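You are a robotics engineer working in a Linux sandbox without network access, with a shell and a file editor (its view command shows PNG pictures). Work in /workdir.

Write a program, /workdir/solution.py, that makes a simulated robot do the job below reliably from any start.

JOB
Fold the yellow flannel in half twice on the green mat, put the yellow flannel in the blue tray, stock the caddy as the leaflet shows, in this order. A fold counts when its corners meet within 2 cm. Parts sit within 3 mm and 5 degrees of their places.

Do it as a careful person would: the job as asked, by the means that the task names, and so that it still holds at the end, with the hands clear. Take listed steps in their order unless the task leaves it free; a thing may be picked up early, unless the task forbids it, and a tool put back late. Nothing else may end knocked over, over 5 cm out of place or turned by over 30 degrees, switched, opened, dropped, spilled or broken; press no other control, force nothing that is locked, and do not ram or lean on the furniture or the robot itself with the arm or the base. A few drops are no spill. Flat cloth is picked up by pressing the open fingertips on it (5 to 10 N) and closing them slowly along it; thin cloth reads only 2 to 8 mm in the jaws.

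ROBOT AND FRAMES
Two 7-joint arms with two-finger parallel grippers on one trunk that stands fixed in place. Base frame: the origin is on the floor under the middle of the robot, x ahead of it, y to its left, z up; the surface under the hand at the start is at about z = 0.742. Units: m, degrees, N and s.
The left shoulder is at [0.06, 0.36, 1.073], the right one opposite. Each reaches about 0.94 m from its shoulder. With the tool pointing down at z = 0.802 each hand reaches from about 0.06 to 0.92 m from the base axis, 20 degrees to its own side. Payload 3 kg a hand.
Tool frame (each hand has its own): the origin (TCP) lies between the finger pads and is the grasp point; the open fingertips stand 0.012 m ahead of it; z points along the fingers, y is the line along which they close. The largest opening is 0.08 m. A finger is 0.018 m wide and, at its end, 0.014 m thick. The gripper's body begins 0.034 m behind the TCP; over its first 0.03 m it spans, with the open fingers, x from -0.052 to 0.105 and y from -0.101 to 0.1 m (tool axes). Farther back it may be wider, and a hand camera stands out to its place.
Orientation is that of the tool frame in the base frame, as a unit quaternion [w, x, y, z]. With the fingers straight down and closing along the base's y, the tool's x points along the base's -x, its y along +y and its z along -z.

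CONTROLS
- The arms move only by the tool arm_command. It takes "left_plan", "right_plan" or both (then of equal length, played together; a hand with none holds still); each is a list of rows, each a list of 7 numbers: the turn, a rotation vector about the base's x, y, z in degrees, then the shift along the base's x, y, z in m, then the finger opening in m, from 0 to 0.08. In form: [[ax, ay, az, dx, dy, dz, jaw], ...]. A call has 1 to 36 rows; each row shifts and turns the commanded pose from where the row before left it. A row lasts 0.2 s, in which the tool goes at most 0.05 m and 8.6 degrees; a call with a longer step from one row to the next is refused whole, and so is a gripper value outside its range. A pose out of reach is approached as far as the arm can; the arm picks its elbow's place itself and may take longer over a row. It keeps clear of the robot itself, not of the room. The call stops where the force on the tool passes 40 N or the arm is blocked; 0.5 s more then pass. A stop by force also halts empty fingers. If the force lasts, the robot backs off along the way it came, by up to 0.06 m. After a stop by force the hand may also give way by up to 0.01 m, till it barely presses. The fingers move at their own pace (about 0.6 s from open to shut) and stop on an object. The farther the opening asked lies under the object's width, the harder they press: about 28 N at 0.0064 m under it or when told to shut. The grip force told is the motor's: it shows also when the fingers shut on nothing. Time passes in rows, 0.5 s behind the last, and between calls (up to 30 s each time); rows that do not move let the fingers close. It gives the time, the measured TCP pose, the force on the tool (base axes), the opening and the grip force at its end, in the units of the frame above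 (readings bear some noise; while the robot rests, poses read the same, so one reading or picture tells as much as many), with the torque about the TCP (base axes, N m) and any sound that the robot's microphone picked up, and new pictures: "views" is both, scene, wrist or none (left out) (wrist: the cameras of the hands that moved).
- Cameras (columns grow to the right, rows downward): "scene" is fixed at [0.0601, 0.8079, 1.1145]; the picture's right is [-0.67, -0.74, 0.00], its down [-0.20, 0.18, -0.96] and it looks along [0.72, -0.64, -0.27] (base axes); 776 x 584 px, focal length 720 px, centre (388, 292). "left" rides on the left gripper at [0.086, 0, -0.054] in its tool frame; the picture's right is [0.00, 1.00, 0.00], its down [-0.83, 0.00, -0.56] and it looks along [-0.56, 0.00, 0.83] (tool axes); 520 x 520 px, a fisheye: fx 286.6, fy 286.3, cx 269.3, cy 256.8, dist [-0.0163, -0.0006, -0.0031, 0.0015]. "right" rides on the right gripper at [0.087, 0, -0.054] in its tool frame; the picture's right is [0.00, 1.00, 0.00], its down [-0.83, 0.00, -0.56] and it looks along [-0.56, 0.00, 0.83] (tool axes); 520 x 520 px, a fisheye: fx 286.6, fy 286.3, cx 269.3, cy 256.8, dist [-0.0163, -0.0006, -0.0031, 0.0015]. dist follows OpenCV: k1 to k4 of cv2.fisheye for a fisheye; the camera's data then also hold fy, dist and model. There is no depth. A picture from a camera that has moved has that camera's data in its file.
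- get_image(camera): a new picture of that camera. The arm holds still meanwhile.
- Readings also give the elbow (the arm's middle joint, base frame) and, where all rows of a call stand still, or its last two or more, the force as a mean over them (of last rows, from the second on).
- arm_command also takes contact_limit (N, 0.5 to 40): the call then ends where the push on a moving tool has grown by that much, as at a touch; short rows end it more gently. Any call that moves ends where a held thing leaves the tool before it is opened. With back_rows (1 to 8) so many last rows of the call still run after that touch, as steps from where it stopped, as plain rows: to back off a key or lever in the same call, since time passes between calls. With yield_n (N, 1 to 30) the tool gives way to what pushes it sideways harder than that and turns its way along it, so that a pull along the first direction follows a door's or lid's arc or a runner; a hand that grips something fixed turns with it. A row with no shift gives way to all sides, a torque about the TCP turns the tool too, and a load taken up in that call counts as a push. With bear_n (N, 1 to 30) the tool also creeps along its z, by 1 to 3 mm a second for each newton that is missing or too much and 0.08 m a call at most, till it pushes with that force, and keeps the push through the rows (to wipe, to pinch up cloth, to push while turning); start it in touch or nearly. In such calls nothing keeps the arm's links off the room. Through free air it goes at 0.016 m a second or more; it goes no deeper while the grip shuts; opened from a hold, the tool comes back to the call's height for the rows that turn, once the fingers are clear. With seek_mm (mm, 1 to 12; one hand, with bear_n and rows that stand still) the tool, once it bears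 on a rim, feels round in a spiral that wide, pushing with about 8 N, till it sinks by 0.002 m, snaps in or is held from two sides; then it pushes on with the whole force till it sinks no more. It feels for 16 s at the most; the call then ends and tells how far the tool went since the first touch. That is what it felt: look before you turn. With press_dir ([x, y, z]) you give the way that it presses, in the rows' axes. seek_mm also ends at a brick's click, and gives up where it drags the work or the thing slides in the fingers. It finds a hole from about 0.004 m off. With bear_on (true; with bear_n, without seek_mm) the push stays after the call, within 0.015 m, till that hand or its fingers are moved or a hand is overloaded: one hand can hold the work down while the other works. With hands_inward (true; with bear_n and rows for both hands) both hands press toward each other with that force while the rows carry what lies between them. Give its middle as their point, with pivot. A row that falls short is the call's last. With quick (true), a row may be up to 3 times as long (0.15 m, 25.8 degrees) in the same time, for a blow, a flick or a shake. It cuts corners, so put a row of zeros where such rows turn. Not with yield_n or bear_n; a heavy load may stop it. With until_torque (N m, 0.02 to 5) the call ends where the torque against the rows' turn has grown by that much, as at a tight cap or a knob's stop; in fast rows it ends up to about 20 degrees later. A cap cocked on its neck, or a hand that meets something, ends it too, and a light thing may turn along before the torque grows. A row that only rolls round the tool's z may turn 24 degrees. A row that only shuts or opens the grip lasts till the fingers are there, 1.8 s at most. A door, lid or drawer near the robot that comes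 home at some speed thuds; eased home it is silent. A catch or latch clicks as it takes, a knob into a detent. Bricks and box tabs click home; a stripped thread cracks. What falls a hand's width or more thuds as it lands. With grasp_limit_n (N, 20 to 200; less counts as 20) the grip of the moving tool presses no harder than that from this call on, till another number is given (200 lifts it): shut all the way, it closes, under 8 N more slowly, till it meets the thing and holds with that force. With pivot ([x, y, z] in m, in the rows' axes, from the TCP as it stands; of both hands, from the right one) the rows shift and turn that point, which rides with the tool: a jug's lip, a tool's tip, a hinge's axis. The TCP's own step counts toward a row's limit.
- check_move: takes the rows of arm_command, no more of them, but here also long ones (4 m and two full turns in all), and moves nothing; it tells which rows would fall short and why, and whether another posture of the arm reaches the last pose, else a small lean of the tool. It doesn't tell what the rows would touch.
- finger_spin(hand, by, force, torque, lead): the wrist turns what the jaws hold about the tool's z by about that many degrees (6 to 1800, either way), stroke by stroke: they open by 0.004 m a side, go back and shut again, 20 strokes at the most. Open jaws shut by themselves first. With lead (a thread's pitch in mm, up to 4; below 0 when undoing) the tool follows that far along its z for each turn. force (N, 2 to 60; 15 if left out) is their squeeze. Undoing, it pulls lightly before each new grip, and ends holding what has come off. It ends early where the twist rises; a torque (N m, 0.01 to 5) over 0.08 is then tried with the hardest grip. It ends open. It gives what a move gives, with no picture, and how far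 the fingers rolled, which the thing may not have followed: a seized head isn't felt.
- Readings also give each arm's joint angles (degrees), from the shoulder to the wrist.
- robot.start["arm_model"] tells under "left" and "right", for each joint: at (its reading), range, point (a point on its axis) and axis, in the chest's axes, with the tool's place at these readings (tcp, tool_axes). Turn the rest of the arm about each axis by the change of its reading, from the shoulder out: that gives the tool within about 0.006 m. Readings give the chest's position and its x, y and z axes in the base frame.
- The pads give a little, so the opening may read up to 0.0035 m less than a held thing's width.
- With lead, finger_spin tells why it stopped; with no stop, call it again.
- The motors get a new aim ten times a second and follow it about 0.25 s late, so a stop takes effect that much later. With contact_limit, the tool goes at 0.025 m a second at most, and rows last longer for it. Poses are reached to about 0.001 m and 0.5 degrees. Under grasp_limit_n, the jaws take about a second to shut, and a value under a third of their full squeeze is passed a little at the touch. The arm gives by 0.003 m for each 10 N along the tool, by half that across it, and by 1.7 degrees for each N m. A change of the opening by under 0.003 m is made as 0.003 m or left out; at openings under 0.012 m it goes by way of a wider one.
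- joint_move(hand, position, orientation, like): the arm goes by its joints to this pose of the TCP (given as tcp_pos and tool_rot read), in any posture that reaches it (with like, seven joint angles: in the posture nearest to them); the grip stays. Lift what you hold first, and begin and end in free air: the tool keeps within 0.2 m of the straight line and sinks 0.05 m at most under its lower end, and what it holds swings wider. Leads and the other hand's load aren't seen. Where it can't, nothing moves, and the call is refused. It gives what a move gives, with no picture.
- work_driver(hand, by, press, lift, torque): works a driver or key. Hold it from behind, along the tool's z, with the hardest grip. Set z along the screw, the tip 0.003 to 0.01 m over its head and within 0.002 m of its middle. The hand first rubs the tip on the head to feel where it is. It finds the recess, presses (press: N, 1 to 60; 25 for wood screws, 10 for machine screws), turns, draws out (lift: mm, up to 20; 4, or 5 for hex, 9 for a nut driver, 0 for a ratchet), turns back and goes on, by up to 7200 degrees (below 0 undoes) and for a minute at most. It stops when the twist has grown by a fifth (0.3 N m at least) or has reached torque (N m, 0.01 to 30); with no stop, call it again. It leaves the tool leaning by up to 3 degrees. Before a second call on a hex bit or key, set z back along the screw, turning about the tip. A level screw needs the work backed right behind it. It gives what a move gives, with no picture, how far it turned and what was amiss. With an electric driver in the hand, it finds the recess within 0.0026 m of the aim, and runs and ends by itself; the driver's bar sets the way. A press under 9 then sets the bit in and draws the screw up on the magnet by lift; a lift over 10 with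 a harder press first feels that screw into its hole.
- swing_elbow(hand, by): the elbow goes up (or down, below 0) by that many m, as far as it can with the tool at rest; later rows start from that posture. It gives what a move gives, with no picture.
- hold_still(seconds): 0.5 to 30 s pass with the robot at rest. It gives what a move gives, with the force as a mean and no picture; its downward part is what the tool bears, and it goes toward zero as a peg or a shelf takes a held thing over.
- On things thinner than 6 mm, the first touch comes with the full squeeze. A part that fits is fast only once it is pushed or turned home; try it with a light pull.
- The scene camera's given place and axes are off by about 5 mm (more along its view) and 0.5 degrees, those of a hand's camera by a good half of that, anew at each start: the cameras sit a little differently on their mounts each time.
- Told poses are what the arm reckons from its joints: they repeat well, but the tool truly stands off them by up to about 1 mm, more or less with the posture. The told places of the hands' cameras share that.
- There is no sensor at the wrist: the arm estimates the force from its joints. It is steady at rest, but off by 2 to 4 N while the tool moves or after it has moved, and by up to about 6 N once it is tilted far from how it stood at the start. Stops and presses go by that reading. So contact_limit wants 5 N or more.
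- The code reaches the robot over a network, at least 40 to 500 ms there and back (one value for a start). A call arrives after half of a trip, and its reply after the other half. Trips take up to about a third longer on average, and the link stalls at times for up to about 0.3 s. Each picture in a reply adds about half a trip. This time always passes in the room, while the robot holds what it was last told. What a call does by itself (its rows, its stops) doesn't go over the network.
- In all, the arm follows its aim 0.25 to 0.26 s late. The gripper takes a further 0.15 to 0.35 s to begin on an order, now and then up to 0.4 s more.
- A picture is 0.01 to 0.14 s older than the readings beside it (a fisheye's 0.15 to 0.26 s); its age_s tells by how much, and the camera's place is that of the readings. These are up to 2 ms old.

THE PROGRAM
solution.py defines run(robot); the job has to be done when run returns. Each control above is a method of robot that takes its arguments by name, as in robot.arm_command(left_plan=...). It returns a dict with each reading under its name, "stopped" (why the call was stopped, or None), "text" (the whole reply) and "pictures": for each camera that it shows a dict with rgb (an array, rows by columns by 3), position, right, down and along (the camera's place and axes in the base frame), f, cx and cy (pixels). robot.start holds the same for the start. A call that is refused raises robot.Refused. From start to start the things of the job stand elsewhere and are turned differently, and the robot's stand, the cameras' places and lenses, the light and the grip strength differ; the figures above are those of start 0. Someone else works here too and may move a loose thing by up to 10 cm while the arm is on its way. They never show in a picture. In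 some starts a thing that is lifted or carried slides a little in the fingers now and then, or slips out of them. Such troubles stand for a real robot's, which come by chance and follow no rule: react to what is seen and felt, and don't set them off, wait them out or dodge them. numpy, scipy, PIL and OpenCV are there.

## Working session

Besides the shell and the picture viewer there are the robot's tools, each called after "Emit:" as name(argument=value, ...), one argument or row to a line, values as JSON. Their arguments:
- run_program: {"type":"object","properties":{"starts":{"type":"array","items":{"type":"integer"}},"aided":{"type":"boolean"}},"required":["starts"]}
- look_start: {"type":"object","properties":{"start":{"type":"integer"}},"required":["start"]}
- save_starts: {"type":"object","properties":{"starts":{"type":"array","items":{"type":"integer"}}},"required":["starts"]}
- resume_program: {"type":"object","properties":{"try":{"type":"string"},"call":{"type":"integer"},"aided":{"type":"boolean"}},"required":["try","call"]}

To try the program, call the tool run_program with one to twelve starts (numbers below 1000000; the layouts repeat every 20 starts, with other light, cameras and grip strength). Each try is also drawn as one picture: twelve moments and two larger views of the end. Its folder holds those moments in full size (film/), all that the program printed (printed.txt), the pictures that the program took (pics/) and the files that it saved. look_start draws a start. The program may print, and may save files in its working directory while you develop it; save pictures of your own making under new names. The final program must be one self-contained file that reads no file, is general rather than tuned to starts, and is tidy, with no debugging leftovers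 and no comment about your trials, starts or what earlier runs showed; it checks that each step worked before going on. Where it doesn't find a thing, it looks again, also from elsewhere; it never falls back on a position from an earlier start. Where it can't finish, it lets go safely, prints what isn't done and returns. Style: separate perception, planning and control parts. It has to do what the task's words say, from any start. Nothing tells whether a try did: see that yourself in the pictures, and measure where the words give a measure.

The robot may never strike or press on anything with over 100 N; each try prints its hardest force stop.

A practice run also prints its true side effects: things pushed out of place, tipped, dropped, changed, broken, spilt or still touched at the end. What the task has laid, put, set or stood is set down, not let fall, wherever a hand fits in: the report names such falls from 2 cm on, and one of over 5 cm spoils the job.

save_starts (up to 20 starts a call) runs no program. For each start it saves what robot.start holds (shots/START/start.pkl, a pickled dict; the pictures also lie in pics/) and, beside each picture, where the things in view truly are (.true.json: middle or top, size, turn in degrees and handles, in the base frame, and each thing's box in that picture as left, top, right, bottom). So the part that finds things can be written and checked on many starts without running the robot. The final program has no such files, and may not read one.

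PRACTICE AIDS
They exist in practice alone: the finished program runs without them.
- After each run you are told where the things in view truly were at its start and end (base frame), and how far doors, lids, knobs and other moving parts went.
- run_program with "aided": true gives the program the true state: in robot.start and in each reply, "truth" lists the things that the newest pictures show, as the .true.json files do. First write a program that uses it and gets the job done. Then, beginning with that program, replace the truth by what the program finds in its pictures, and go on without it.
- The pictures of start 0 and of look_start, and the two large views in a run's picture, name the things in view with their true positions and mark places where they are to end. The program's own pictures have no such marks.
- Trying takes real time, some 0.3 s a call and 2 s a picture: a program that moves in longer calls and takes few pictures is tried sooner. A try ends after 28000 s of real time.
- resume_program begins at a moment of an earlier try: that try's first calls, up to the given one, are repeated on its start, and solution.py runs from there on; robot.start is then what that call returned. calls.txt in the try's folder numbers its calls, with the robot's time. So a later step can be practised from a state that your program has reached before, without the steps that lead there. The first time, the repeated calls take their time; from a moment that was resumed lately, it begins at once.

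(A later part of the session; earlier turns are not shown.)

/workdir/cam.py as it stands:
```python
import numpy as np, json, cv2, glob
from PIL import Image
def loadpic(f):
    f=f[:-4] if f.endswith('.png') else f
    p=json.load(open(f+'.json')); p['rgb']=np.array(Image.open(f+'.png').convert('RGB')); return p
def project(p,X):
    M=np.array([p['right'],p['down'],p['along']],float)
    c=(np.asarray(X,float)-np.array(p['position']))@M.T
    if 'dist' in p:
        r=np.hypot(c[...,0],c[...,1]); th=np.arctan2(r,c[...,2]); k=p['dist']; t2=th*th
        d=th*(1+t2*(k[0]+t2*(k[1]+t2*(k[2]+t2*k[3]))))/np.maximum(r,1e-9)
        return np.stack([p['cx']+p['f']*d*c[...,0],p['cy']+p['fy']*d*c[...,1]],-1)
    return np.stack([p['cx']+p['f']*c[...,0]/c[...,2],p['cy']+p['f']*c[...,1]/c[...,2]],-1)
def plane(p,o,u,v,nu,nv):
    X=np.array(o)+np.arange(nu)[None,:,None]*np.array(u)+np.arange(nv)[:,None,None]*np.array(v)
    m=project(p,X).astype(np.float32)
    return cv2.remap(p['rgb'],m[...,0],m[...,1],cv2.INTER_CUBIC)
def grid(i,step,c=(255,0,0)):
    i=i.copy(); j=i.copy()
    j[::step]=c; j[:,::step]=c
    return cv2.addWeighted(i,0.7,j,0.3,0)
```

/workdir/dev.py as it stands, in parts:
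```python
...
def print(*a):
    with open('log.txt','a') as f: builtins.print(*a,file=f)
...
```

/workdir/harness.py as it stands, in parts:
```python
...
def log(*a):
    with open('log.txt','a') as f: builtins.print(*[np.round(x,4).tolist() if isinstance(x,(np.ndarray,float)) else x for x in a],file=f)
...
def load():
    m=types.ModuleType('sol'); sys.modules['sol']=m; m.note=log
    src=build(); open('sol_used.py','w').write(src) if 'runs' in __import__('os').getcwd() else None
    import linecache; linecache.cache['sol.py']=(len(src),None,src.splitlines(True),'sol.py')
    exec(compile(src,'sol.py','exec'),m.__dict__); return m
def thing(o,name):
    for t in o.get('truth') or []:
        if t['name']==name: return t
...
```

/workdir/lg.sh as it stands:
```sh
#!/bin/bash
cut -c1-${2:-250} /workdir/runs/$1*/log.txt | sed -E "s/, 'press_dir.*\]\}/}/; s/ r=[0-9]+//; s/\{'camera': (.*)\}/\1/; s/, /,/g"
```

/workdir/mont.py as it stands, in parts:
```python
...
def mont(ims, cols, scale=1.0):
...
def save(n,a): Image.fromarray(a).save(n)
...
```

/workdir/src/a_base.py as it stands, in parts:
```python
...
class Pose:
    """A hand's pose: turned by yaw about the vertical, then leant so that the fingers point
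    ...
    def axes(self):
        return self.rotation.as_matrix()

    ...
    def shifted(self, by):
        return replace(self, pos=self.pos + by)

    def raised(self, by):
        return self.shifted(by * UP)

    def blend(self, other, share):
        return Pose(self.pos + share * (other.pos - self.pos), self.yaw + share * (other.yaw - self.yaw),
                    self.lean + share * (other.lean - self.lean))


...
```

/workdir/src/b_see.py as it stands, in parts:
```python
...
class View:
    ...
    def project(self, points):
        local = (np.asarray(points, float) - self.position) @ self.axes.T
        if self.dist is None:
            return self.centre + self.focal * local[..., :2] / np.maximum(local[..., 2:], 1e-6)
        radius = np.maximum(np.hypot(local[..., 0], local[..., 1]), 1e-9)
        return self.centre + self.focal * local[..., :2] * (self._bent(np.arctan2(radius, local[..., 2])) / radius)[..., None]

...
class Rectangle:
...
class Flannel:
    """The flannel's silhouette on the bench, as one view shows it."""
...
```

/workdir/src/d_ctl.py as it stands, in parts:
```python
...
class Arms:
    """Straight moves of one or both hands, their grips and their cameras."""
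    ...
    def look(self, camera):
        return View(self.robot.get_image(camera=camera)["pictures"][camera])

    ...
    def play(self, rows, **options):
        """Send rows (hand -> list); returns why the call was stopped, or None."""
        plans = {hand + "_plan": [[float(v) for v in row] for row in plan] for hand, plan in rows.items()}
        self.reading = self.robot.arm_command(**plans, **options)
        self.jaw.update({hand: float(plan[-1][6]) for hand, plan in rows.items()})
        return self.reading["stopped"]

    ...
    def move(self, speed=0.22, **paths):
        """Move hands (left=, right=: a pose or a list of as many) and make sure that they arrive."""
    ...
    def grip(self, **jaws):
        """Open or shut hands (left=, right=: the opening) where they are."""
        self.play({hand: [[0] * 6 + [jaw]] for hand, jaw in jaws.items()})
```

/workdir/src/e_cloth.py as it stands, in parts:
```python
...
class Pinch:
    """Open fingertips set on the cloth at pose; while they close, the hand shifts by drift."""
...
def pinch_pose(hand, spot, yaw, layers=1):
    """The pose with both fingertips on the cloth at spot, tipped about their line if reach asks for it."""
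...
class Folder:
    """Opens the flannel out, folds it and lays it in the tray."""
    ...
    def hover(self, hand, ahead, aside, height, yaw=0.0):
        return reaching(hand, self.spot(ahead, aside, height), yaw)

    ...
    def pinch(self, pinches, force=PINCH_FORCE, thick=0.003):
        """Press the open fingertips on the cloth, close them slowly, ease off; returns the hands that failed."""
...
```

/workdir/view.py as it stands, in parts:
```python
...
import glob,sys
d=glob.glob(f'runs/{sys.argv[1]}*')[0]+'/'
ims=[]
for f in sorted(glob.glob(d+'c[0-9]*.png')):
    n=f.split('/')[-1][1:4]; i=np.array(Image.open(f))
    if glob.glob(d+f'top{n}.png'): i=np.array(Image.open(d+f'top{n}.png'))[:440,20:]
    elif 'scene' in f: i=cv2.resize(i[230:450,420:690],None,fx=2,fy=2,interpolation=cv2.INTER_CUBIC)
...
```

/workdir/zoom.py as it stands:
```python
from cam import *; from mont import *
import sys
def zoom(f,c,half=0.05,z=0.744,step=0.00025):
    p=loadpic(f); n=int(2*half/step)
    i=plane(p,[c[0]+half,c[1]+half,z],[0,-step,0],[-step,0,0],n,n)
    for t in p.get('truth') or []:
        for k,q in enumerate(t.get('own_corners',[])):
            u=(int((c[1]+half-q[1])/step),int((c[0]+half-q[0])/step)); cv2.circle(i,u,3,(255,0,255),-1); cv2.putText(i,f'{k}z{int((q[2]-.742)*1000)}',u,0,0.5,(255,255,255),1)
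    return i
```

View /workdir/v/a.png

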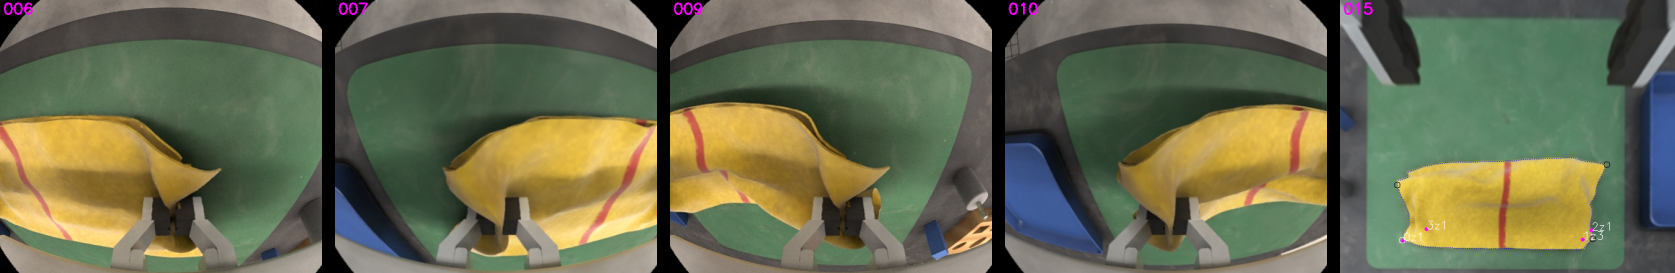

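```bash
cd /workdir; rm -rf v/lock*; cat > solution.py <<'E'
import sys; sys.path.insert(0,'/workdir')
import harness, numpy as np, time
from harness import log
from dataclasses import replace
def f(m,p):
    A=m.Arms(p); mat=m.Rectangle(np.array([0.758,-0.12]),np.array([0.41,0.42]),0); F=m.Folder(A,mat)
    def survey(x,y):
        A.jaw['right']=0.08
        A.move(right=[A.pose('right').raised(0.06),m.Pose(np.array([x-0.05,y,0.742+0.17]))])
        return m.Flannel(A.look('right'),np.array([x,y]))
    def scoop(edge,inward,yaw,jaw=0.032,out=0.005,drift=0.5):
        edge=np.array(edge); inward=np.array(inward,float)
        pose=m.pinch_pose('right',edge+(jaw/2-out)*inward,yaw,1)
        pose=replace(pose,lean=pose.lean+1.8*inward)
        P={'right':m.Pinch(pose,jaw,jaw*drift*inward)}
        A.move(right=pose.raised(0.08))
        log('failed',F.pinch(P))
        A.look('right')
    def release(jaw,more):
        A.play({'right':[[0,0,0,0,-jaw/2/4,0,w] for w in np.linspace(0,jaw,5)[1:]]+[[0,0,0,0,0,0,jaw]]*2})
        A.move(speed=0.1,right=A.pose('right').shifted(np.array([0,-more,0.005])))
    A.move(left=m.Pose(np.array([0.45,0.45,1.05])))
    X=0.638
    scoop((X,0.019),(0,-1),0)
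    Q=lambda y,h,dx=0:m.Pose(np.array([X+dx,y,0.742+h]))
    A.move(speed=0.12,right=[Q(-0.035,0.07),Q(-0.14,0.145),Q(-0.225,0.09,-0.003),Q(-0.272,0.03,-0.006),Q(-0.275,0.022,-0.006)]); A.look('right')
    release(0.03,0.015)
    fl=survey(0.667,-0.22); A.look('scene')
    o=fl.outline; near=o[(np.abs(o[:,0]-0.63)<0.015)]; y=near[:,1].min(); log('edge',y)
    X=0.63
    scoop((X,y),(0,1),0)
    A.move(speed=0.1,right=[Q(y-0.01,0.07),Q(-0.40,0.08,0.04)]); A.look('scene')
    A.move(speed=0.1,right=[Q(-0.48,0.05,0.06),Q(-0.505,0.024,0.06)]); A.look('right')
    release(0.03,0.008)
    survey(0.728,-0.46)
def run(robot): harness.run(robot,f)
E
```

```text
(no output)
```

Emit:
resume_program(
  try="015_start16",
  call=94,
  aided=true,
)

```text
start 16: the program ran to its end; ended at 239 s after 28 calls; force stops 0; side effects: none; picture: runs/023_start16/film.png
truly, at the start (base frame, m): yellow flannel middle [0.71, -0.179, 0.763], its own corners [[0.667, -0.08, 0.743], [0.755, -0.17, 0.743], [0.656, -0.277, 0.743], [0.766, -0.172, 0.773]], 20% lying open; green mat top [0.758, -0.12, 0.742], turned -90.0 degrees; tray top [0.728, -0.46, 0.744], turned -90.0 degrees; polishing caddy middle [0.844, 0.282, 0.756], turned -105.0 degrees; polish bottle middle [0.718, 0.316, 0.783], turned -35.0 degrees; large felt bob middle [0.679, 0.244, 0.771], turned -51.0 degrees; small felt bob middle [0.682, 0.125, 0.773], turned 137.0 degrees; compound bar middle [0.593, 0.26, 0.767], turned -9.0 degrees; compound bar middle [0.585, 0.2, 0.767], turned 28.0 degrees; compound bar middle [0.796, 0.129, 0.767], turned -141.0 degrees; blue tray middle [0.728, -0.46, 0.755], turned -90.0 degrees
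truly, at the end (base frame, m): yellow flannel middle [0.679, -0.393, 0.761], its own corners [[0.658, -0.545, 0.755], [0.657, -0.535, 0.745], [0.637, -0.351, 0.741], [0.567, -0.339, 0.75]], 33% lying open; green mat top [0.758, -0.12, 0.742], turned -90.0 degrees; tray top [0.728, -0.46, 0.744], turned -90.0 degrees; polishing caddy middle [0.844, 0.282, 0.756], turned -105.0 degrees; polish bottle middle [0.718, 0.316, 0.783], turned -35.0 degrees; large felt bob middle [0.679, 0.244, 0.771], turned -51.0 degrees; small felt bob middle [0.682, 0.125, 0.773], turned 137.0 degrees; compound bar middle [0.593, 0.26, 0.767], turned -9.0 degrees; compound bar middle [0.585, 0.2, 0.767], turned 28.0 degrees; compound bar middle [0.796, 0.129, 0.767], turned -141.0 degrees; blue tray middle [0.728, -0.46, 0.755], turned -90.0 degrees
```

```bash
cd /workdir; ./lg.sh 023 230 | grep -E "look|pinch t|edge|STOP"; cat > zv.py <<'E'
from zoom import *
import glob,sys
d=glob.glob(f'runs/{sys.argv[1]}*')[0]+'/'; S=int(sys.argv[3])
ims=[]
for f in sorted(glob.glob(d+'c[0-9]*.png')):
    n=f.split('/')[-1][1:4]; i=np.array(Image.open(f)); p=loadpic(f)
    t=[t for t in p['truth'] if t['name']=='yellow flannel']
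    if glob.glob(d+f'top{n}.png') and t: i=zoom(f,t[0]['middle'],0.125,0.746,0.25/S)
    elif 'scene' in f and t:
        u,v=project(p,np.array(t[0]['middle'])).ravel().astype(int); u=np.clip(u,80,690); i=cv2.resize(i[v-90:v+70,u-80:u+80],(S,S),interpolation=cv2.INTER_CUBIC)
    else: i=cv2.resize(i[130:460,100:430],(S,S))
    i=i.copy(); cv2.putText(i,n,(5,22),0,0.8,(255,0,255),2); ims.append(i)
save('v/a.png',mont(ims,int(sys.argv[2]),1))
E
python3 zv.py 023 4 380
```

```text
[5] pinch t=208.3 {'bear_n': 9.0}  r:[0.6396,-0.0034,0.7569] F[0.7,5.9,8.0] w0.0026 g21.4
[6] pinch t=210.3   r:[0.6384,-0.0076,0.7634] F[0.1,1.1,-0.5] w0.0026 g20.8
[7] look t= 'right'  [[0.6,0.013,0.749],[0.588,-0.288,0.743],[0.591,-0.302,0.743],[0.591,0.013,0.743]] 0.49
[9] look t= 'right'  [[0.597,-0.251,0.755],[0.588,-0.289,0.743],[0.591,-0.302,0.743],[0.562,-0.063,0.751]] 0.34
[13] look t= 'right'  [[0.586,-0.303,0.758],[0.587,-0.291,0.743],[0.591,-0.302,0.743],[0.562,-0.071,0.751]] 0.33
[14] look t= 'scene'  [[0.586,-0.303,0.758],[0.587,-0.291,0.743],[0.591,-0.302,0.743],[0.562,-0.071,0.751]] 0.33
edge -0.305
[18] pinch t=227.3 {'bear_n': 9.0}  r:[0.6337,-0.2763,0.7614] F[3.5,2.3,10.2] w0.0023 g33.8
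[19] pinch t=229.3   r:[0.6296,-0.2782,0.7672] F[-0.2,1.4,-2.0] w0.0023 g33.9
[20] look t= 'right'  [[0.588,-0.284,0.775],[0.592,-0.29,0.752],[0.591,-0.302,0.743],[0.561,-0.075,0.751]] 0.33
[22] look t= 'scene'  [[0.628,-0.411,0.828],[0.639,-0.42,0.81],[0.588,-0.305,0.743],[0.538,-0.241,0.754]] 0.3
[24] look t= 'right'  [[0.651,-0.516,0.774],[0.66,-0.524,0.749],[0.633,-0.349,0.741],[0.565,-0.337,0.75]] 0.32
[28] look t= 'right'  [[0.658,-0.545,0.755],[0.657,-0.535,0.745],[0.637,-0.351,0.741],[0.567,-0.339,0.75]] 0.33Traceback (most recent call last):
  File "/workdir/zv.py", line 8, in <module>
    if glob.glob(d+f'top{n}.png') and t: i=zoom(f,t[0]['middle'],0.125,0.746,0.25/S)
                                                  ~~~~^^^^^^^^^^
KeyError: 'middle'
```

View /workdir/v/a.png

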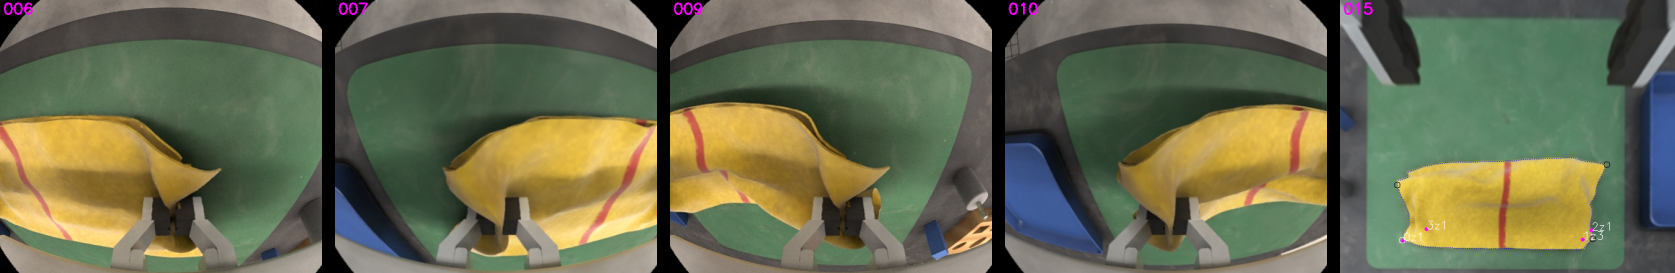

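```bash
cd /workdir; python3 - <<'E'
import json,glob
p=json.load(open(glob.glob('runs/023*/c013_right.json')[0]))
print([t for t in p['truth'] if 'flannel' in t['name']])
for s in range(20):
    T=json.load(open(f'shots/{s}/pics/000_scene.true.json')); T=T if isinstance(T,list) else T['things']
    print(s,[ (t['name'][:5],t.get('top') or t.get('top_m') or t.get('middle_m')) for t in T if t['name'] in('green mat',)],end='; ')
E
sed -n 76,95p runs/015_start16/calls.txt | tr '\n' ';'; ./lg.sh 015 150 | head -20
```

```text
[{'name': 'yellow flannel', 'centre': [0.65, -0.197, 0.749], 'corners': [[0.586, -0.303, 0.758], [0.74, -0.296, 0.755], [0.736, -0.143, 0.757], [0.562, -0.071, 0.751]], 'top_z': 0.778, 'own_corners': [[0.586, -0.303, 0.758], [0.587, -0.291, 0.743], [0.591, -0.302, 0.743], [0.562, -0.071, 0.751]], 'lies_open': 0.33}]
0 [('green', [0.758, -0.02, 0.742])]; 1 [('green', [0.758, -0.07, 0.742])]; 2 [('green', [0.758, -0.12, 0.742])]; 3 [('green', [0.758, -0.22, 0.742])]; 4 [('green', [0.758, -0.07, 0.742])]; 5 [('green', [0.758, -0.12, 0.742])]; 6 [('green', [0.758, 0.08, 0.742])]; 7 [('green', [0.808, -0.12, 0.742])]; 8 [('green', [0.758, -0.07, 0.742])]; 9 [('green', [0.758, -0.12, 0.742])]; 10 [('green', [0.758, -0.12, 0.742])]; 11 [('green', [0.758, -0.02, 0.742])]; 12 [('green', [0.758, 0.08, 0.742])]; 13 [('green', [0.758, 0.03, 0.742])]; 14 [('green', [0.758, -0.12, 0.742])]; 15 [('green', [0.758, -0.07, 0.742])]; 16 [('green', [0.758, -0.12, 0.742])]; 17 [('green', [0.808, -0.02, 0.742])]; 18 [('green', [0.758, 0.03, 0.742])]; 19 [('green', [0.758, -0.02, 0.742])]; 76 148.6 s arm_command;77 154.9 s arm_command;78 157.5 s arm_command;79 158.7 s arm_command;80 163.1 s arm_command;81 163.2 s get_image;82 167.5 s arm_command;83 169.3 s arm_command;84 171.1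 s arm_command;85 172.7 s arm_command;86 181.7 s arm_command;87 183.7 s arm_command;88 186.7 s arm_command;89 186.9 s get_image;90 190.8 s arm_command;91 190.9 s get_image;92 192.4 s arm_command;93 193.7 s arm_command;94 197.1 s arm_command;95 197.2 s get_image;[1] move t=157.5   l:[0.8322,-0.0106,0.7919] F[-1.5,0.9,0.3] w0.0026 g4.3 r:[0.8328,-0.2799,0.7908] F[-0.4,-0.8,-0.6] w0.0023 g34.3
[2] grip t=158.7   l:[0.8322,-0.0106,0.7922] F[-1.2,1.1,0.4] w0.0398 g0.0 r:[0.8328,-0.28,0.7911] F[-0.5,-0.1,-1.2] w0.0403 g0.0
[3] move t=163.1   l:[0.5237,0.2154,1.0019] F[-1.9,0.7,-0.1] w0.0398 g0.0 r:[0.6325,-0.145,0.9813] F[0.3,0.0,0.5] w0.0801 g0.1
[4] see>look t= 'right'  [[0.609,0.03,0.743],[0.593,-0.285,0.743],[0.8,-0.292,0.745],[0.822,0.005,0.745]] 0.82
edges []
[5] move t=167.5   l:[0.7618,-0.0021,0.8961] F[0.0,0.6,0.6] w0.0398 g0.0 r:[0.7488,-0.2737,0.8974] F[0.4,1.0,-0.4] w0.0801 g0.0
[6] pinch>move t=169.3   l:[0.7625,-0.0024,0.7598] F[0.5,1.7,0.5] w0.0497 g0.1 r:[0.7484,-0.2722,0.7583] F[0.4,0.5,-0.5] w0.0499 g0.0
[7] pinch>press t=171.1 {'bear_n': 9.0}  l:[0.7626,-0.0028,0.7562] F[-2.8,3.4,8.3] w0.0502 g1.3 r:[0.7484,-0.2
share left -0.8058
share right -0.057
[8] pinch>level t=172.7 {'bear_n': 9.0}  l:[0.7635,-0.0027,0.7563] F[-3.9,2.6,8.7] w0.0491 g0.0 r:[0.7484,-0.2
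share left 0.5848
share right -0.057
[9] pinch t=181.7 {'bear_n': 9.0}  l:[0.7648,-0.003,0.7561] F[1.5,1.6,8.6] w0.0018 g34.4 r:[0.751,-0.2719,0.
[10] pinch t=183.7   l:[0.7622,-0.0027,0.7626] F[0.2,1.0,-0.7] w0.0016 g33.6 r:[0.7484,-0.2723,0.7641] F[-0.6,0.7,-1.4] w0.0023 g34.7
failed []
[11] move t=186.7   l:[0.5229,-0.0091,0.9309] F[0.2,-1.1,0.3] w0.0016 g34.3 r:[0.5227,-0.2799,0.9317] F[1.4,4.3,-1.4] w0.0023 g33.8
[12] look t= 'scene'  [[0.541,0.019,0.781],[0.545,-0.282,0.781],[0.551,-0.297,0.776],[0.551,-0.001,0.788]] 0.11
[13] move t=190.8   l:[0.7332,-0.0101,0.7629] F[-0.4,-0.4,0.9] w0.0016 g34.4 r:[0.733,-0.2796,0.7625] F[-2.4,2.1,0.6] w0.0023 g33.8
[14] look t= 'scene'  [[0.591,0.02,0.743],[0.589,-0.293,0.743],[0.591,-0.302,0.743],[0.59,0.013,0.743]] 0.47
```

```bash
cd /workdir; sed -i "s/\['middle'\]/['centre']/g" zv.py; cat > solution.py <<'E'
import sys; sys.path.insert(0,'/workdir')
import harness, numpy as np, time
from harness import log
from dataclasses import replace
def f(m,p):
    A=m.Arms(p); mat=m.Rectangle(np.array([0.758,-0.12]),np.array([0.41,0.42]),0); F=m.Folder(A,mat)
    def survey(x,y):
        A.jaw['right']=0.08
        A.move(right=[A.pose('right').raised(0.1),m.Pose(np.array([x-0.05,y,0.742+0.2]))])
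        return m.Flannel(A.look('right'),np.array([x,y]))
    st=[(-0.03,0.12),(0.03,0.09),(0.105,0.03),(0.115,0.02)]
    A.move(speed=0.12,left=[F.hover('left',a,0.135,h,-90) for a,h in st],right=[F.hover('right',a,-0.135,h,90) for a,h in st])
    A.grip(left=0.02,right=0.02)
    A.move(speed=0.1,left=F.hover('left',0.15,0.135,0.022,-90),right=F.hover('right',0.15,-0.135,0.022,90))
    A.move(left=[A.pose('left').raised(0.12),m.Pose(np.array([0.45,0.45,1.05]))],right=[A.pose('right').raised(0.12)]*2)
    survey(0.62,-0.145); A.look('scene')
    c=np.array(harness.thing(p.last,'yellow flannel')['own_corners']); c2=c[c[:,1]<-0.15].mean(0); c1=c[c[:,1]>-0.15].mean(0)
    H=lambda x,y,z,yaw: m.Pose(np.array([x,y,z]),yaw,np.array([90.,0]))
    y0=c2[1]+0.014; y1=c1[1]-0.014
    A.jaw['right']=0.05
    A.move(right=[m.Pose(np.array([0.5,y0,0.92]),-45,np.array([45.,0])),H(0.47,y0,0.80,-90),H(0.48,y0,0.738,-90)])
    log(A.reading['right_joint angles'],A.reading['right_elbow'])
    A.move(speed=0.08,right=H(0.532,y0,0.738,-90)); A.look('right')
    A.move(speed=0.08,right=H(0.532,y0,0.744,-90))
    A.grip(right=0); A.look('right')
    mid=(y0+y1)/2; R=(y1-y0)/2
    arc=lambda a: H(0.532,mid-R*np.cos(np.radians(a)),0.744+0.008*a/180+0.93*R*np.sin(np.radians(a)),-90+a)
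    A.move(speed=0.15,right=[arc(a) for a in range(15,91,15)]); A.look('scene')
    log(A.reading['right_joint angles'],A.reading['right_elbow'])
    A.move(speed=0.15,right=[arc(a) for a in range(105,136,15)]); A.look('scene')
    A.move(speed=0.15,right=[arc(a) for a in (150,165)]+[arc(180).raised(0.01)]); A.look('scene'); A.look('right')
    log(A.reading['right_joint angles'],A.reading['right_elbow'])
    A.grip(right=0.012)
    A.move(speed=0.08,right=A.pose('right').shifted(np.array([-0.05,0,0])))
    survey(0.62,-0.08); A.look('scene')
def run(robot): harness.run(robot,f)
E
```

```text
(no output)
```

Emit:
resume_program(
  try="015_start16",
  call=88,
  aided=true,
)

```text
start 16: the program ran to its end; ended at 208 s after 8 calls; force stops 0; side effects: none; picture: runs/024_start16/film.png
truly, at the start (base frame, m): yellow flannel middle [0.71, -0.179, 0.763], its own corners [[0.667, -0.08, 0.743], [0.755, -0.17, 0.743], [0.656, -0.277, 0.743], [0.766, -0.172, 0.773]], 20% lying open; green mat top [0.758, -0.12, 0.742], turned -90.0 degrees; tray top [0.728, -0.46, 0.744], turned -90.0 degrees; polishing caddy middle [0.844, 0.282, 0.756], turned -105.0 degrees; polish bottle middle [0.718, 0.316, 0.783], turned -35.0 degrees; large felt bob middle [0.679, 0.244, 0.771], turned -51.0 degrees; small felt bob middle [0.682, 0.125, 0.773], turned 137.0 degrees; compound bar middle [0.593, 0.26, 0.767], turned -9.0 degrees; compound bar middle [0.585, 0.2, 0.767], turned 28.0 degrees; compound bar middle [0.796, 0.129, 0.767], turned -141.0 degrees; blue tray middle [0.728, -0.46, 0.755], turned -90.0 degrees
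truly, at the end (base frame, m): yellow flannel middle [0.597, -0.141, 0.743], its own corners [[0.527, 0.018, 0.734], [0.527, -0.291, 0.733], [0.53, -0.301, 0.733], [0.535, 0.009, 0.73]], 50% lying open; green mat top [0.758, -0.12, 0.742], turned -90.0 degrees; tray top [0.728, -0.46, 0.744], turned -90.0 degrees; polishing caddy middle [0.844, 0.282, 0.756], turned -105.0 degrees; polish bottle middle [0.718, 0.316, 0.783], turned -35.0 degrees; large felt bob middle [0.679, 0.244, 0.771], turned -51.0 degrees; small felt bob middle [0.682, 0.125, 0.773], turned 137.0 degrees; compound bar middle [0.593, 0.26, 0.767], turned -9.0 degrees; compound bar middle [0.585, 0.2, 0.767], turned 28.0 degrees; compound bar middle [0.796, 0.129, 0.767], turned -141.0 degrees; blue tray middle [0.728, -0.46, 0.755], turned -90.0 degrees
EXC Trouble('the right hand fell short of [ 0.48  -0.282  0.738]') at call 8
```

```bash
cd /workdir; ./lg.sh 024 200 ; python3 zv.py 024 4 380
```

```text
[1] move t=189.9   l:[0.6681,-0.0109,0.7636] F[-1.4,-0.1,1.6] w0.0016 g33.9 r:[0.6678,-0.2795,0.7633] F[-0.4,2.8,1.2] w0.0023 g33.8
[2] grip t=191.1   l:[0.6682,-0.0103,0.763] F[-0.5,0.7,0.4] w0.0195 g0.1 r:[0.6676,-0.2795,0.7617] F[0.5,1.4,-0.2] w0.0203 g0.2
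[3] move t=192.5   l:[0.7027,-0.0098,0.7634] F[0.1,1.8,0.3] w0.0195 g0.1 r:[0.7032,-0.2801,0.7647] F[-0.9,1.8,-1.1] w0.0203 g0.0
[4] move t=197.1   l:[0.4517,0.4497,1.0493] F[-0.7,1.3,0.6] w0.0195 g0.1 r:[0.7032,-0.2812,0.8835] F[-1.2,1.2,1.2] w0.0203 g0.0
[5] move t=200.9   r:[0.5701,-0.1453,0.9418] F[1.4,-0.3,0.0] w0.0801 g0.1
[6] look t= 'right'  [[0.527,0.018,0.734],[0.527,-0.291,0.733],[0.53,-0.301,0.733],[0.535,0.009,0.73]] 0.5
[7] look t= 'scene'  [[0.527,0.018,0.734],[0.527,-0.291,0.733],[0.53,-0.301,0.733],[0.535,0.009,0.73]] 0.5
[8] move t=208.4   r:[0.4895,-0.2802,0.8771] F[1.6,0.2,0.5] w0.0499 g0.2
Traceback (most recent call last):
  File "/workdir/harness.py",line 54,in run
    try: (f or (lambda m,p:m.run(p)))(m,p)
         ~~~~~~~~~~~~~~~~~~~~~~~~~~~~^^^^^
  File "solution.py",line 21,in f
    A.move(right=[m.Pose(np.array([0.5,y0,0.92]),-45,np.array([45.,0])),H(0.47,y0,0.80,-90),H(0.48,y0,0.738,-90)])
    ~~~~~~^^^^^^^^^^^^^^^^^^^^^^^^^^^^^^^^^^^^^^^^^^^^^^^^^^^^^^^^^^^^^^^^^^^^^^^^^^^^^^^^^^^^^^^^^^^^^^^^^^^^^^^^
  File "sol.py",line 450,in move
    raise Trouble(f"the {hand} hand fell short of {np.round(path[-1].pos,3)}")
sol.Trouble: the right hand fell short of [ 0.48  -0.282  0.738]
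```

```bash
cd /workdir; python3 - <<'E'
import pickle,numpy as np
s=pickle.load(open('shots/16/start.pkl','rb'))
m=s['arm_model']; print(m.keys())
for h in('right','left'):
  a=m[h]; print(h,{k:v for k,v in a.items() if k!='joints'} if isinstance(a,dict) else '')
  for j in a.get('joints',[]): print(j)
E
python3 -c "
from PIL import Image
import glob
fs=sorted(glob.glob('/workdir/runs/024_start16/film/*')); print(fs[-3:]); Image.open(fs[-1]).save('/workdir/v/a.png')"
```

```text
dict_keys(['left', 'right'])
right {'at': [11.1, 6.36, 4.96, 112.46, -0.61, 61.11, 16.39], 'range': [[-164.0, 164.0], [-99.0, 99.0], [-164.0, 164.0], [6.0, 174.0], [-164.0, 164.0], [-33.0, 179.0], [-209.0, 119.0]], 'point': [[0.06, -0.36, 0.0], [0.06, -0.36, 0.0], [0.0944, -0.3533, 0.3141], [0.1732, -0.3305, 0.3049], [0.5345, -0.2257, 0.1922], [0.5345, -0.2257, 0.1922], [0.6191, -0.2009, 0.0854]], 'axis': [[0.0, 0.0, 1.0], [-0.1924, 0.9813, 0.0], [0.1088, 0.0213, 0.9938], [-0.276, 0.9611, 0.0096], [0.841, 0.2463, -0.4818], [-0.2809, 0.9597, 0.0002], [0.0015, 0.0007, -1.0]], 'slides': [False, False, False, False, False, False, False], 'tcp': [0.6192, -0.2008, -0.0146], 'tool_axes': [[-1.0, 0.0012, -0.0015], [0.0012, 1.0, 0.0007], [0.0015, 0.0007, -1.0]]}
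left {'at': [5.58, 6.69, 0.96, 116.61, -0.18, 56.77, 6.66], 'range': [[-164.0, 164.0], [-99.0, 99.0], [-164.0, 164.0], [6.0, 174.0], [-164.0, 164.0], [-33.0, 179.0], [-209.0, 119.0]], 'point': [[0.06, 0.36, 0.0], [0.06, 0.36, 0.0], [0.0966, 0.3564, 0.3139], [0.178, 0.3471, 0.3042], [0.5419, 0.3052, 0.1624], [0.5419, 0.3052, 0.1624], [0.6292, 0.2951, 0.0553]], 'axis': [[0.0, 0.0, -1.0], [0.0972, 0.9953, 0.0], [-0.1159, 0.0113, -0.9932], [0.1137, 0.9935, -0.0019], [-0.8303, 0.0961, 0.5489], [0.1154, 0.9933, 0.0006], [0.001, -0.0007, 1.0]], 'slides': [False, False, False, False, False, False, False], 'tcp': [0.6291, 0.2952, -0.0447], 'tool_axes': [[-1.0, -0.0006, 0.001], [-0.0006, 1.0, 0.0007], [-0.001, 0.0007, -1.0]]}
['/workdir/runs/024_start16/film/09_202s.png', '/workdir/runs/024_start16/film/10_202s.png', '/workdir/runs/024_start16/film/11_208s.png']
```

View /workdir/runs/024_start16/film.png

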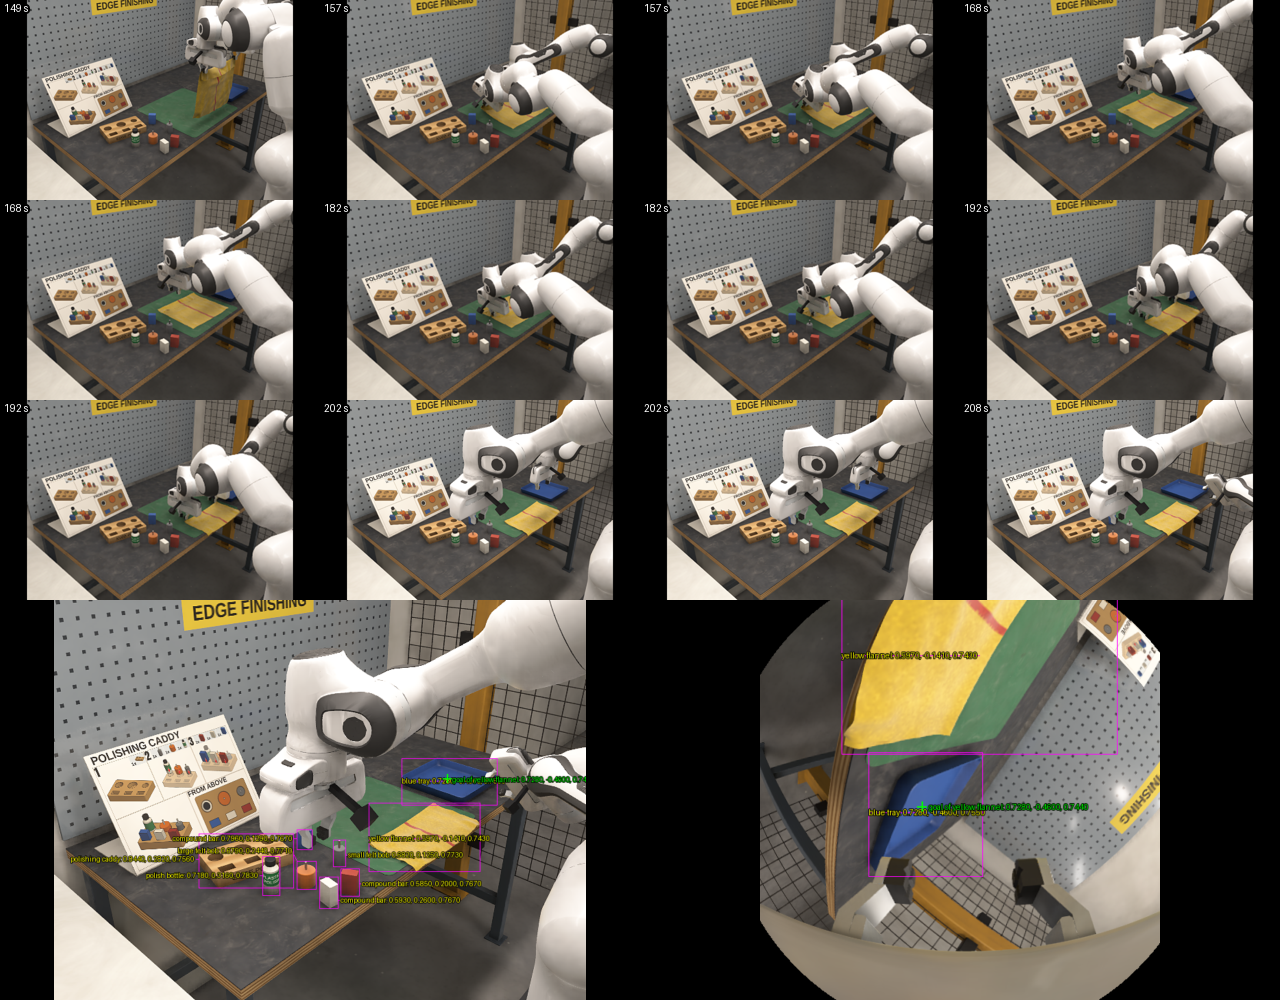

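```bash
cd /workdir; cat > solution.py <<'E'
import sys; sys.path.insert(0,'/workdir')
import harness, numpy as np, time
from harness import log
from dataclasses import replace
def f(m,p):
    A=m.Arms(p); mat=m.Rectangle(np.array([0.758,-0.12]),np.array([0.41,0.42]),0); F=m.Folder(A,mat)
    def survey(x,y):
        A.jaw['right']=0.08
        A.move(right=[A.pose('right').raised(0.1),m.Pose(np.array([x-0.05,y,0.742+0.2]))])
        return m.Flannel(A.look('right'),np.array([x,y]))
    A.look('right')
    c=np.array(harness.thing(p.last,'yellow flannel')['own_corners']); c2=c[c[:,1]<-0.15].mean(0); c1=c[c[:,1]>-0.15].mean(0)
    L=45.; z=np.array([np.sin(np.radians(L)),0,-np.cos(np.radians(L))]); n=np.array([-z[2],0,z[0]])
    def H(x,y,h,yaw,jaw=0): return m.Pose(np.array([x,y,0.742+h])-0.012*z+jaw/2*n,yaw,np.array([L,0]))
    J=lambda: log(A.reading['right_joint angles'],A.reading['right_elbow'])
    y0=c2[1]+0.017; y1=c1[1]-0.017
    A.jaw['right']=j=0.04
    A.move(right=[H(0.50,y0,0.08,-90,j),H(0.515,y0,-0.035,-90,j)]); J()
    A.move(speed=0.08,right=H(0.543,y0,-0.035,-90,j)); A.look('right')
    A.move(speed=0.06,right=[H(0.543,y0,0.004,-90,j),H(0.549,y0,0.005,-90,j)]); A.look('right')
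    A.play({'right':[[0,0,0,*(-n*j/2/5),w] for w in (0.032,0.024,0.016,0.011,0)]+[[0]*7]*2}); A.look('right')
    mid=(y0+y1)/2; R=(y1-y0)/2
    arc=lambda a: H(0.549,mid-R*np.cos(np.radians(a)),0.005+0.015*a/180+0.9*R*np.sin(np.radians(a)),-90+a)
    A.move(speed=0.15,right=[arc(a) for a in range(15,91,15)]); A.look('scene'); J()
    A.move(speed=0.15,right=[arc(a) for a in range(105,136,15)]); A.look('scene')
    A.move(speed=0.15,right=[arc(a) for a in (150,165,180)]); A.look('scene'); A.look('right'); J()
    A.grip(right=0.015)
    A.move(speed=0.08,right=A.pose('right').shifted(np.array([-0.045,0,0.01])))
    survey(0.62,-0.08); A.look('scene')
def run(robot): harness.run(robot,f)
E
```

```text
(no output)
```

Emit:
resume_program(
  try="024_start16",
  call=93,
  aided=true,
)

```text
start 16: the program ran to its end; ended at 209 s after 3 calls; force stops 1, the hardest at 56 N; side effects: pk cloth is still touched; picture: runs/025_start16/film.png
truly, at the start (base frame, m): yellow flannel middle [0.71, -0.179, 0.763], its own corners [[0.667, -0.08, 0.743], [0.755, -0.17, 0.743], [0.656, -0.277, 0.743], [0.766, -0.172, 0.773]], 20% lying open; green mat top [0.758, -0.12, 0.742], turned -90.0 degrees; tray top [0.728, -0.46, 0.744], turned -90.0 degrees; polishing caddy middle [0.844, 0.282, 0.756], turned -105.0 degrees; polish bottle middle [0.718, 0.316, 0.783], turned -35.0 degrees; large felt bob middle [0.679, 0.244, 0.771], turned -51.0 degrees; small felt bob middle [0.682, 0.125, 0.773], turned 137.0 degrees; compound bar middle [0.593, 0.26, 0.767], turned -9.0 degrees; compound bar middle [0.585, 0.2, 0.767], turned 28.0 degrees; compound bar middle [0.796, 0.129, 0.767], turned -141.0 degrees; blue tray middle [0.728, -0.46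, 0.755], turned -90.0 degrees
truly, at the end (base frame, m): yellow flannel middle [0.594, -0.142, 0.744], its own corners [[0.527, 0.018, 0.734], [0.528, -0.293, 0.736], [0.527, -0.301, 0.733], [0.535, 0.008, 0.73]], 49% lying open; green mat top [0.758, -0.12, 0.742], turned -90.0 degrees; tray top [0.728, -0.46, 0.744], turned -90.0 degrees; polishing caddy middle [0.844, 0.282, 0.756], turned -105.0 degrees; polish bottle middle [0.718, 0.316, 0.783], turned -35.0 degrees; large felt bob middle [0.679, 0.244, 0.771], turned -51.0 degrees; small felt bob middle [0.682, 0.125, 0.773], turned 137.0 degrees; compound bar middle [0.593, 0.26, 0.767], turned -9.0 degrees; compound bar middle [0.585, 0.2, 0.767], turned 28.0 degrees; compound bar middle [0.796, 0.129, 0.767], turned -141.0 degrees; blue tray middle [0.728, -0.46, 0.755], turned -90.0 degrees
EXC Trouble('stopped in row 2 (right hand): the force on the tool passed its limit at 56 N (the readings are from after the stop); the commanded pose is now the measured one') at call 3
```

```bash
cd /workdir; ./lg.sh 025 200 ; python3 zv.py 025 5 330
```

```text
[1] look t= 'right'  [[0.527,0.018,0.734],[0.527,-0.291,0.733],[0.53,-0.301,0.733],[0.535,0.009,0.73]] 0.5
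[2] move t=208.0   r:[0.5207,-0.2788,0.7357] F[6.3,1.9,18.6] w0.0421 g7.3
[100.5,80.9,-56.0,139.7,164.9,36.6,10.9] [0.0689,-0.0339,1.0771]
[3] move t=209.0  STOP stopped in row 2 (right hand): the force on the tool passed its limit at 56 N (the reading r:[0.5272,-0.2785,0.7357] F[-6.9,-0.4,14.6] w0.0408 g3.1
Traceback (most recent call last):
  File "/workdir/harness.py",line 54,in run
    try: (f or (lambda m,p:m.run(p)))(m,p)
         ~~~~~~~~~~~~~~~~~~~~~~~~~~~~^^^^^
  File "solution.py",line 19,in f
    A.move(speed=0.08,right=H(0.543,y0,-0.035,-90,j)); A.look('right')
    ~~~~~~^^^^^^^^^^^^^^^^^^^^^^^^^^^^^^^^^^^^^^^^^^^
  File "sol.py",line 447,in move
    raise Trouble(stopped)
sol.Trouble: stopped in row 2 (right hand): the force on the tool passed its limit at 56 N (the readings are from after the stop); the commanded pose is now the measured one
```

```bash
cd /workdir; cat > kin.py <<'E'
import pickle,numpy as np,harness
from scipy.spatial.transform import Rotation as R
m=harness.load()
M=pickle.load(open('/workdir/shots/16/start.pkl','rb'))['arm_model']
def fk(h,q):
    a=M[h]; Rm=np.eye(3); t=np.zeros(3); P=[];A=[]
    for k in range(7):
        p=np.array(a['point'][k]); ax=np.array(a['axis'][k]); ax/=np.linalg.norm(ax)
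        P.append(Rm@p+t); A.append(Rm@ax)
        r=R.from_rotvec(ax*np.radians(q[k]-a['at'][k])).as_matrix()
        t=t+Rm@(p-r@p); Rm=Rm@r
    o=np.array([0,0,1.073])
    return Rm@a['tcp']+t+o,Rm@np.array(a['tool_axes']).T,np.array(P)+o,np.array(A)
def ik(h,pose,q,pull=None,gain=0.0,it=30):
    q=np.array(q,float); lim=np.array(M[h]['range'])
    for _ in range(it):
        x,Rm,P,A=fk(h,q)
        e=np.r_[pose.pos-x,0.3*R.from_matrix(pose.axes@Rm.T).as_rotvec()]
        J=np.vstack([np.cross(A,x-P).T,0.3*A.T])
        Ji=J.T@np.linalg.inv(J@J.T+1e-4*np.eye(6)); d=Ji@e
        if pull is not None: d+=(np.eye(7)-Ji@J)@np.radians(np.array(pull)-q)*gain
        q=np.clip(q+np.degrees(np.clip(d,-.2,.2)),lim[:,0],lim[:,1])
    return q,np.linalg.norm(e),P[3]
if __name__=='__main__':
    print(fk('right',[100.5,80.9,-56.0,139.7,164.9,36.6,10.9])[0])
    for h,ys,yaws in(('right',(-0.28,0.0),(-90,90)),('left',(-0.28,0.0),(-90,90)),('right',(0.15,-0.12),(90,-90)),('left',(-0.33,-0.06),(-90,90))):
      for L in ((45,0),(40,20 if h=='right' else -20),(35,0)):
        print(h,ys,L)
        q=M[h]['at']; a=m.Pose(np.array([0.55,ys[0],0.95])); q,_,_=ik(h,a,q)
        b=m.Pose(np.array([0.54,ys[0],0.755]),yaws[0],np.array(L,float))
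        for s in np.linspace(0,1,20): q,e,el=ik(h,a.blend(b,s),q,it=5)
        for ang in range(0,181,10):
            p=m.Pose(np.array([0.54,np.mean(ys)+(ys[0]-np.mean(ys))*np.cos(np.radians(ang)),0.755+0.125*np.sin(np.radians(ang))]),yaws[0]+(yaws[1]-yaws[0])*ang/180,np.array(L,float))
            q,e,el=ik(h,p,q,it=8)
            if ang%90==0: print('   ',np.round(q),round(e,3),np.round(el,2))
E
python3 kin.py
```

```text
[ 0.52116372 -0.27868577  0.73578493]
right (-0.28, 0.0) (45, 0)
    [ 39.  47. -23. 151.   4. -33. 116.] 0.152 [ 0.3  -0.21  1.23]
    [ 92.  39. -62. 151.  -6. -26.  53.] 0.0 [ 0.12 -0.13  1.29]
    [ 96.  68. -59. 125. -34. -18.  17.] 0.0 [ 0.1  -0.04  1.15]
right (-0.28, 0.0) (40, 20)
    [-53.  66.  52. 149.   9. -33.  46.] 0.112 [ 0.3  -0.57  1.15]
    [ -2.  24.  29. 152.  11. -33.   9.] 0.035 [ 0.26 -0.33  1.33]
    [ 54.  49. -13. 129.   9. -33. -50.] 0.046 [ 0.25 -0.13  1.22]
right (-0.28, 0.0) (35, 0)
    [ 26.  40. -13. 149.   4. -33. 105.] 0.052 [ 0.3  -0.26  1.26]
    [ 83.  26. -53. 149.   3. -14.  35.] 0.0 [ 0.15 -0.19  1.34]
    [ 81.  53. -45. 125. -29. -11.  -3.] 0.0 [ 0.16 -0.09  1.22]
left (-0.28, 0.0) (45, 0)
    [ 66.  67. -13.  68. -53.  35.  15.] 0.0 [0.21 0.07 1.12]
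    [ 81.  39. -37. 109. -53.  18. 105.] 0.0 [0.15 0.12 1.28]
    [ 86.  59. -35. 124.  41. -19. 119.] 0.001 [0.13 0.06 1.18]
left (-0.28, 0.0) (40, -20)
    [ 69.  67. -25.  76. -55.   5.  29.] 0.0 [0.21 0.08 1.13]
    [ 85.  44. -45. 117. -26. -14.  88.] 0.0 [0.14 0.1  1.26]
    [ 46.  49.  -4. 129.  14. -33. 119.] 0.053 [0.27 0.15 1.22]
left (-0.28, 0.0) (35, 0)
    [ 59.  66.  -5.  66. -45.  37.   3.] 0.0 [0.23 0.09 1.12]
    [ 71.  36. -25. 108. -39.  21.  87.] 0.0 [0.17 0.14 1.29]
    [ 80.  52. -32. 124.  33. -11. 119.] 0.001 [0.15 0.08 1.21]
right (0.15, -0.12) (45, 0)
    [ 61.  51. -13.  97. -80.  26.  37.] 0.0 [ 0.22 -0.11  1.21]
    [ 63.  24. -25. 123. -91.  19. 119.] 0.049 [ 0.18 -0.2   1.33]
    [ -65.   99.   72.  142. -164.  101.  119.] 0.347 [ 0.26 -0.61  1.  ]
right (0.15, -0.12) (40, 20)
    [ 92.  78. -63.  99. -53. -28.  53.] 0.0 [ 0.12 -0.04  1.1 ]
    [ 88.  43. -57. 134. -34. -31.  90.] 0.0 [ 0.14 -0.11  1.27]
    [ 29.  45.  -3. 142.  -1. -33. 119.] 0.12 [ 0.31 -0.23  1.24]
right (0.15, -0.12) (35, 0)
    [ 52.  50.  -5.  97. -67.  24.  20.] 0.0 [ 0.25 -0.13  1.21]
    [ 58.  23. -22. 125. -67.  14. 103.] 0.0 [ 0.19 -0.21  1.33]
    [ 61.  44. -25. 139.  18. -26. 119.] 0.001 [ 0.22 -0.14  1.25]
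left (-0.33, -0.06) (45, 0)
    [ 63.  99. -23.   6. -23.  57.  -8.] 0.045 [0.23 0.11 0.95]
    [ 58.  99.  -3.   6. -41. 119.  32.] 0.426 [0.22 0.11 0.94]
    [ 71.  99.   5.   6. -55. 121.  98.] 0.509 [0.16 0.08 0.94]
left (-0.33, -0.06) (40, -20)
    [ 56.  99.  -8.   6. -24.  48. -16.] 0.08 [0.24 0.12 0.94]
    [ 61.  99.   2.   6. -33. 129.  26.] 0.564 [0.2  0.1  0.94]
    [ 68.  99.   5.   6. -44. 138.  95.] 0.644 [0.16 0.08 0.94]
left (-0.33, -0.06) (35, 0)
    [ 67.  82. -18.  40. -20.  45. -11.] 0.0 [0.21 0.07 1.04]
    [ 86.  47. -39.  99.  -8.  23.  68.] 0.0 [0.13 0.09 1.24]
    [ 89.  59. -38. 115.  41.  -1. 119.] 0.002 [0.12 0.06 1.18]
```

```bash
cd /workdir; cat > solution.py <<'E'
import sys; sys.path.insert(0,'/workdir')
import harness, numpy as np, time
from harness import log
from dataclasses import replace
def f(m,p):
    A=m.Arms(p); mat=m.Rectangle(np.array([0.758,-0.12]),np.array([0.41,0.42]),0); F=m.Folder(A,mat)
    for h,y,force in(('left',-0.035,18),('right',-0.25,28)):
        P={h:m.Pinch(m.pinch_pose(h,np.array([0.64,y]),0,1),0.05)}
        A.move(**{h:P[h].pose.raised(0.08)})
        log('failed',F.pinch(P,force))
        A.look(h)
        A.move(speed=0.08,**{h:A.pose(h).raised(0.04)}); A.look(h)
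        A.move(speed=0.08,**{h:A.pose(h).raised(-0.04)}); A.grip(**{h:0.05})
        if h=='left': A.move(left=[A.pose('left').raised(0.1),m.Pose(np.array([0.45,0.45,1.05]))])
def run(robot): harness.run(robot,f)
E
```

```text
(no output)
```

Emit:
resume_program(
  try="015_start16",
  call=94,
  aided=true,
)

```text
start 16: the program ran to its end; ended at 199 s after 1 calls; force stops 0; side effects: none; picture: runs/026_start16/film.png
truly, at the start (base frame, m): yellow flannel middle [0.71, -0.179, 0.763], its own corners [[0.667, -0.08, 0.743], [0.755, -0.17, 0.743], [0.656, -0.277, 0.743], [0.766, -0.172, 0.773]], 20% lying open; green mat top [0.758, -0.12, 0.742], turned -90.0 degrees; tray top [0.728, -0.46, 0.744], turned -90.0 degrees; polishing caddy middle [0.844, 0.282, 0.756], turned -105.0 degrees; polish bottle middle [0.718, 0.316, 0.783], turned -35.0 degrees; large felt bob middle [0.679, 0.244, 0.771], turned -51.0 degrees; small felt bob middle [0.682, 0.125, 0.773], turned 137.0 degrees; compound bar middle [0.593, 0.26, 0.767], turned -9.0 degrees; compound bar middle [0.585, 0.2, 0.767], turned 28.0 degrees; compound bar middle [0.796, 0.129, 0.767], turned -141.0 degrees; blue tray middle [0.728, -0.46, 0.755], turned -90.0 degrees
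truly, at the end (base frame, m): yellow flannel middle [0.662, -0.141, 0.744], its own corners [[0.591, 0.02, 0.743], [0.589, -0.293, 0.743], [0.591, -0.302, 0.743], [0.59, 0.013, 0.743]], 50% lying open; green mat top [0.758, -0.12, 0.742], turned -90.0 degrees; tray top [0.728, -0.46, 0.744], turned -90.0 degrees; polishing caddy middle [0.844, 0.282, 0.756], turned -105.0 degrees; polish bottle middle [0.718, 0.316, 0.783], turned -35.0 degrees; large felt bob middle [0.679, 0.244, 0.771], turned -51.0 degrees; small felt bob middle [0.682, 0.125, 0.773], turned 137.0 degrees; compound bar middle [0.593, 0.26, 0.767], turned -9.0 degrees; compound bar middle [0.585, 0.2, 0.767], turned 28.0 degrees; compound bar middle [0.796, 0.129, 0.767], turned -141.0 degrees; blue tray middle [0.728, -0.46, 0.755], turned -90.0 degrees
EXC Trouble('the left hand fell short of [ 0.64  -0.035  0.836]') at call 1
```

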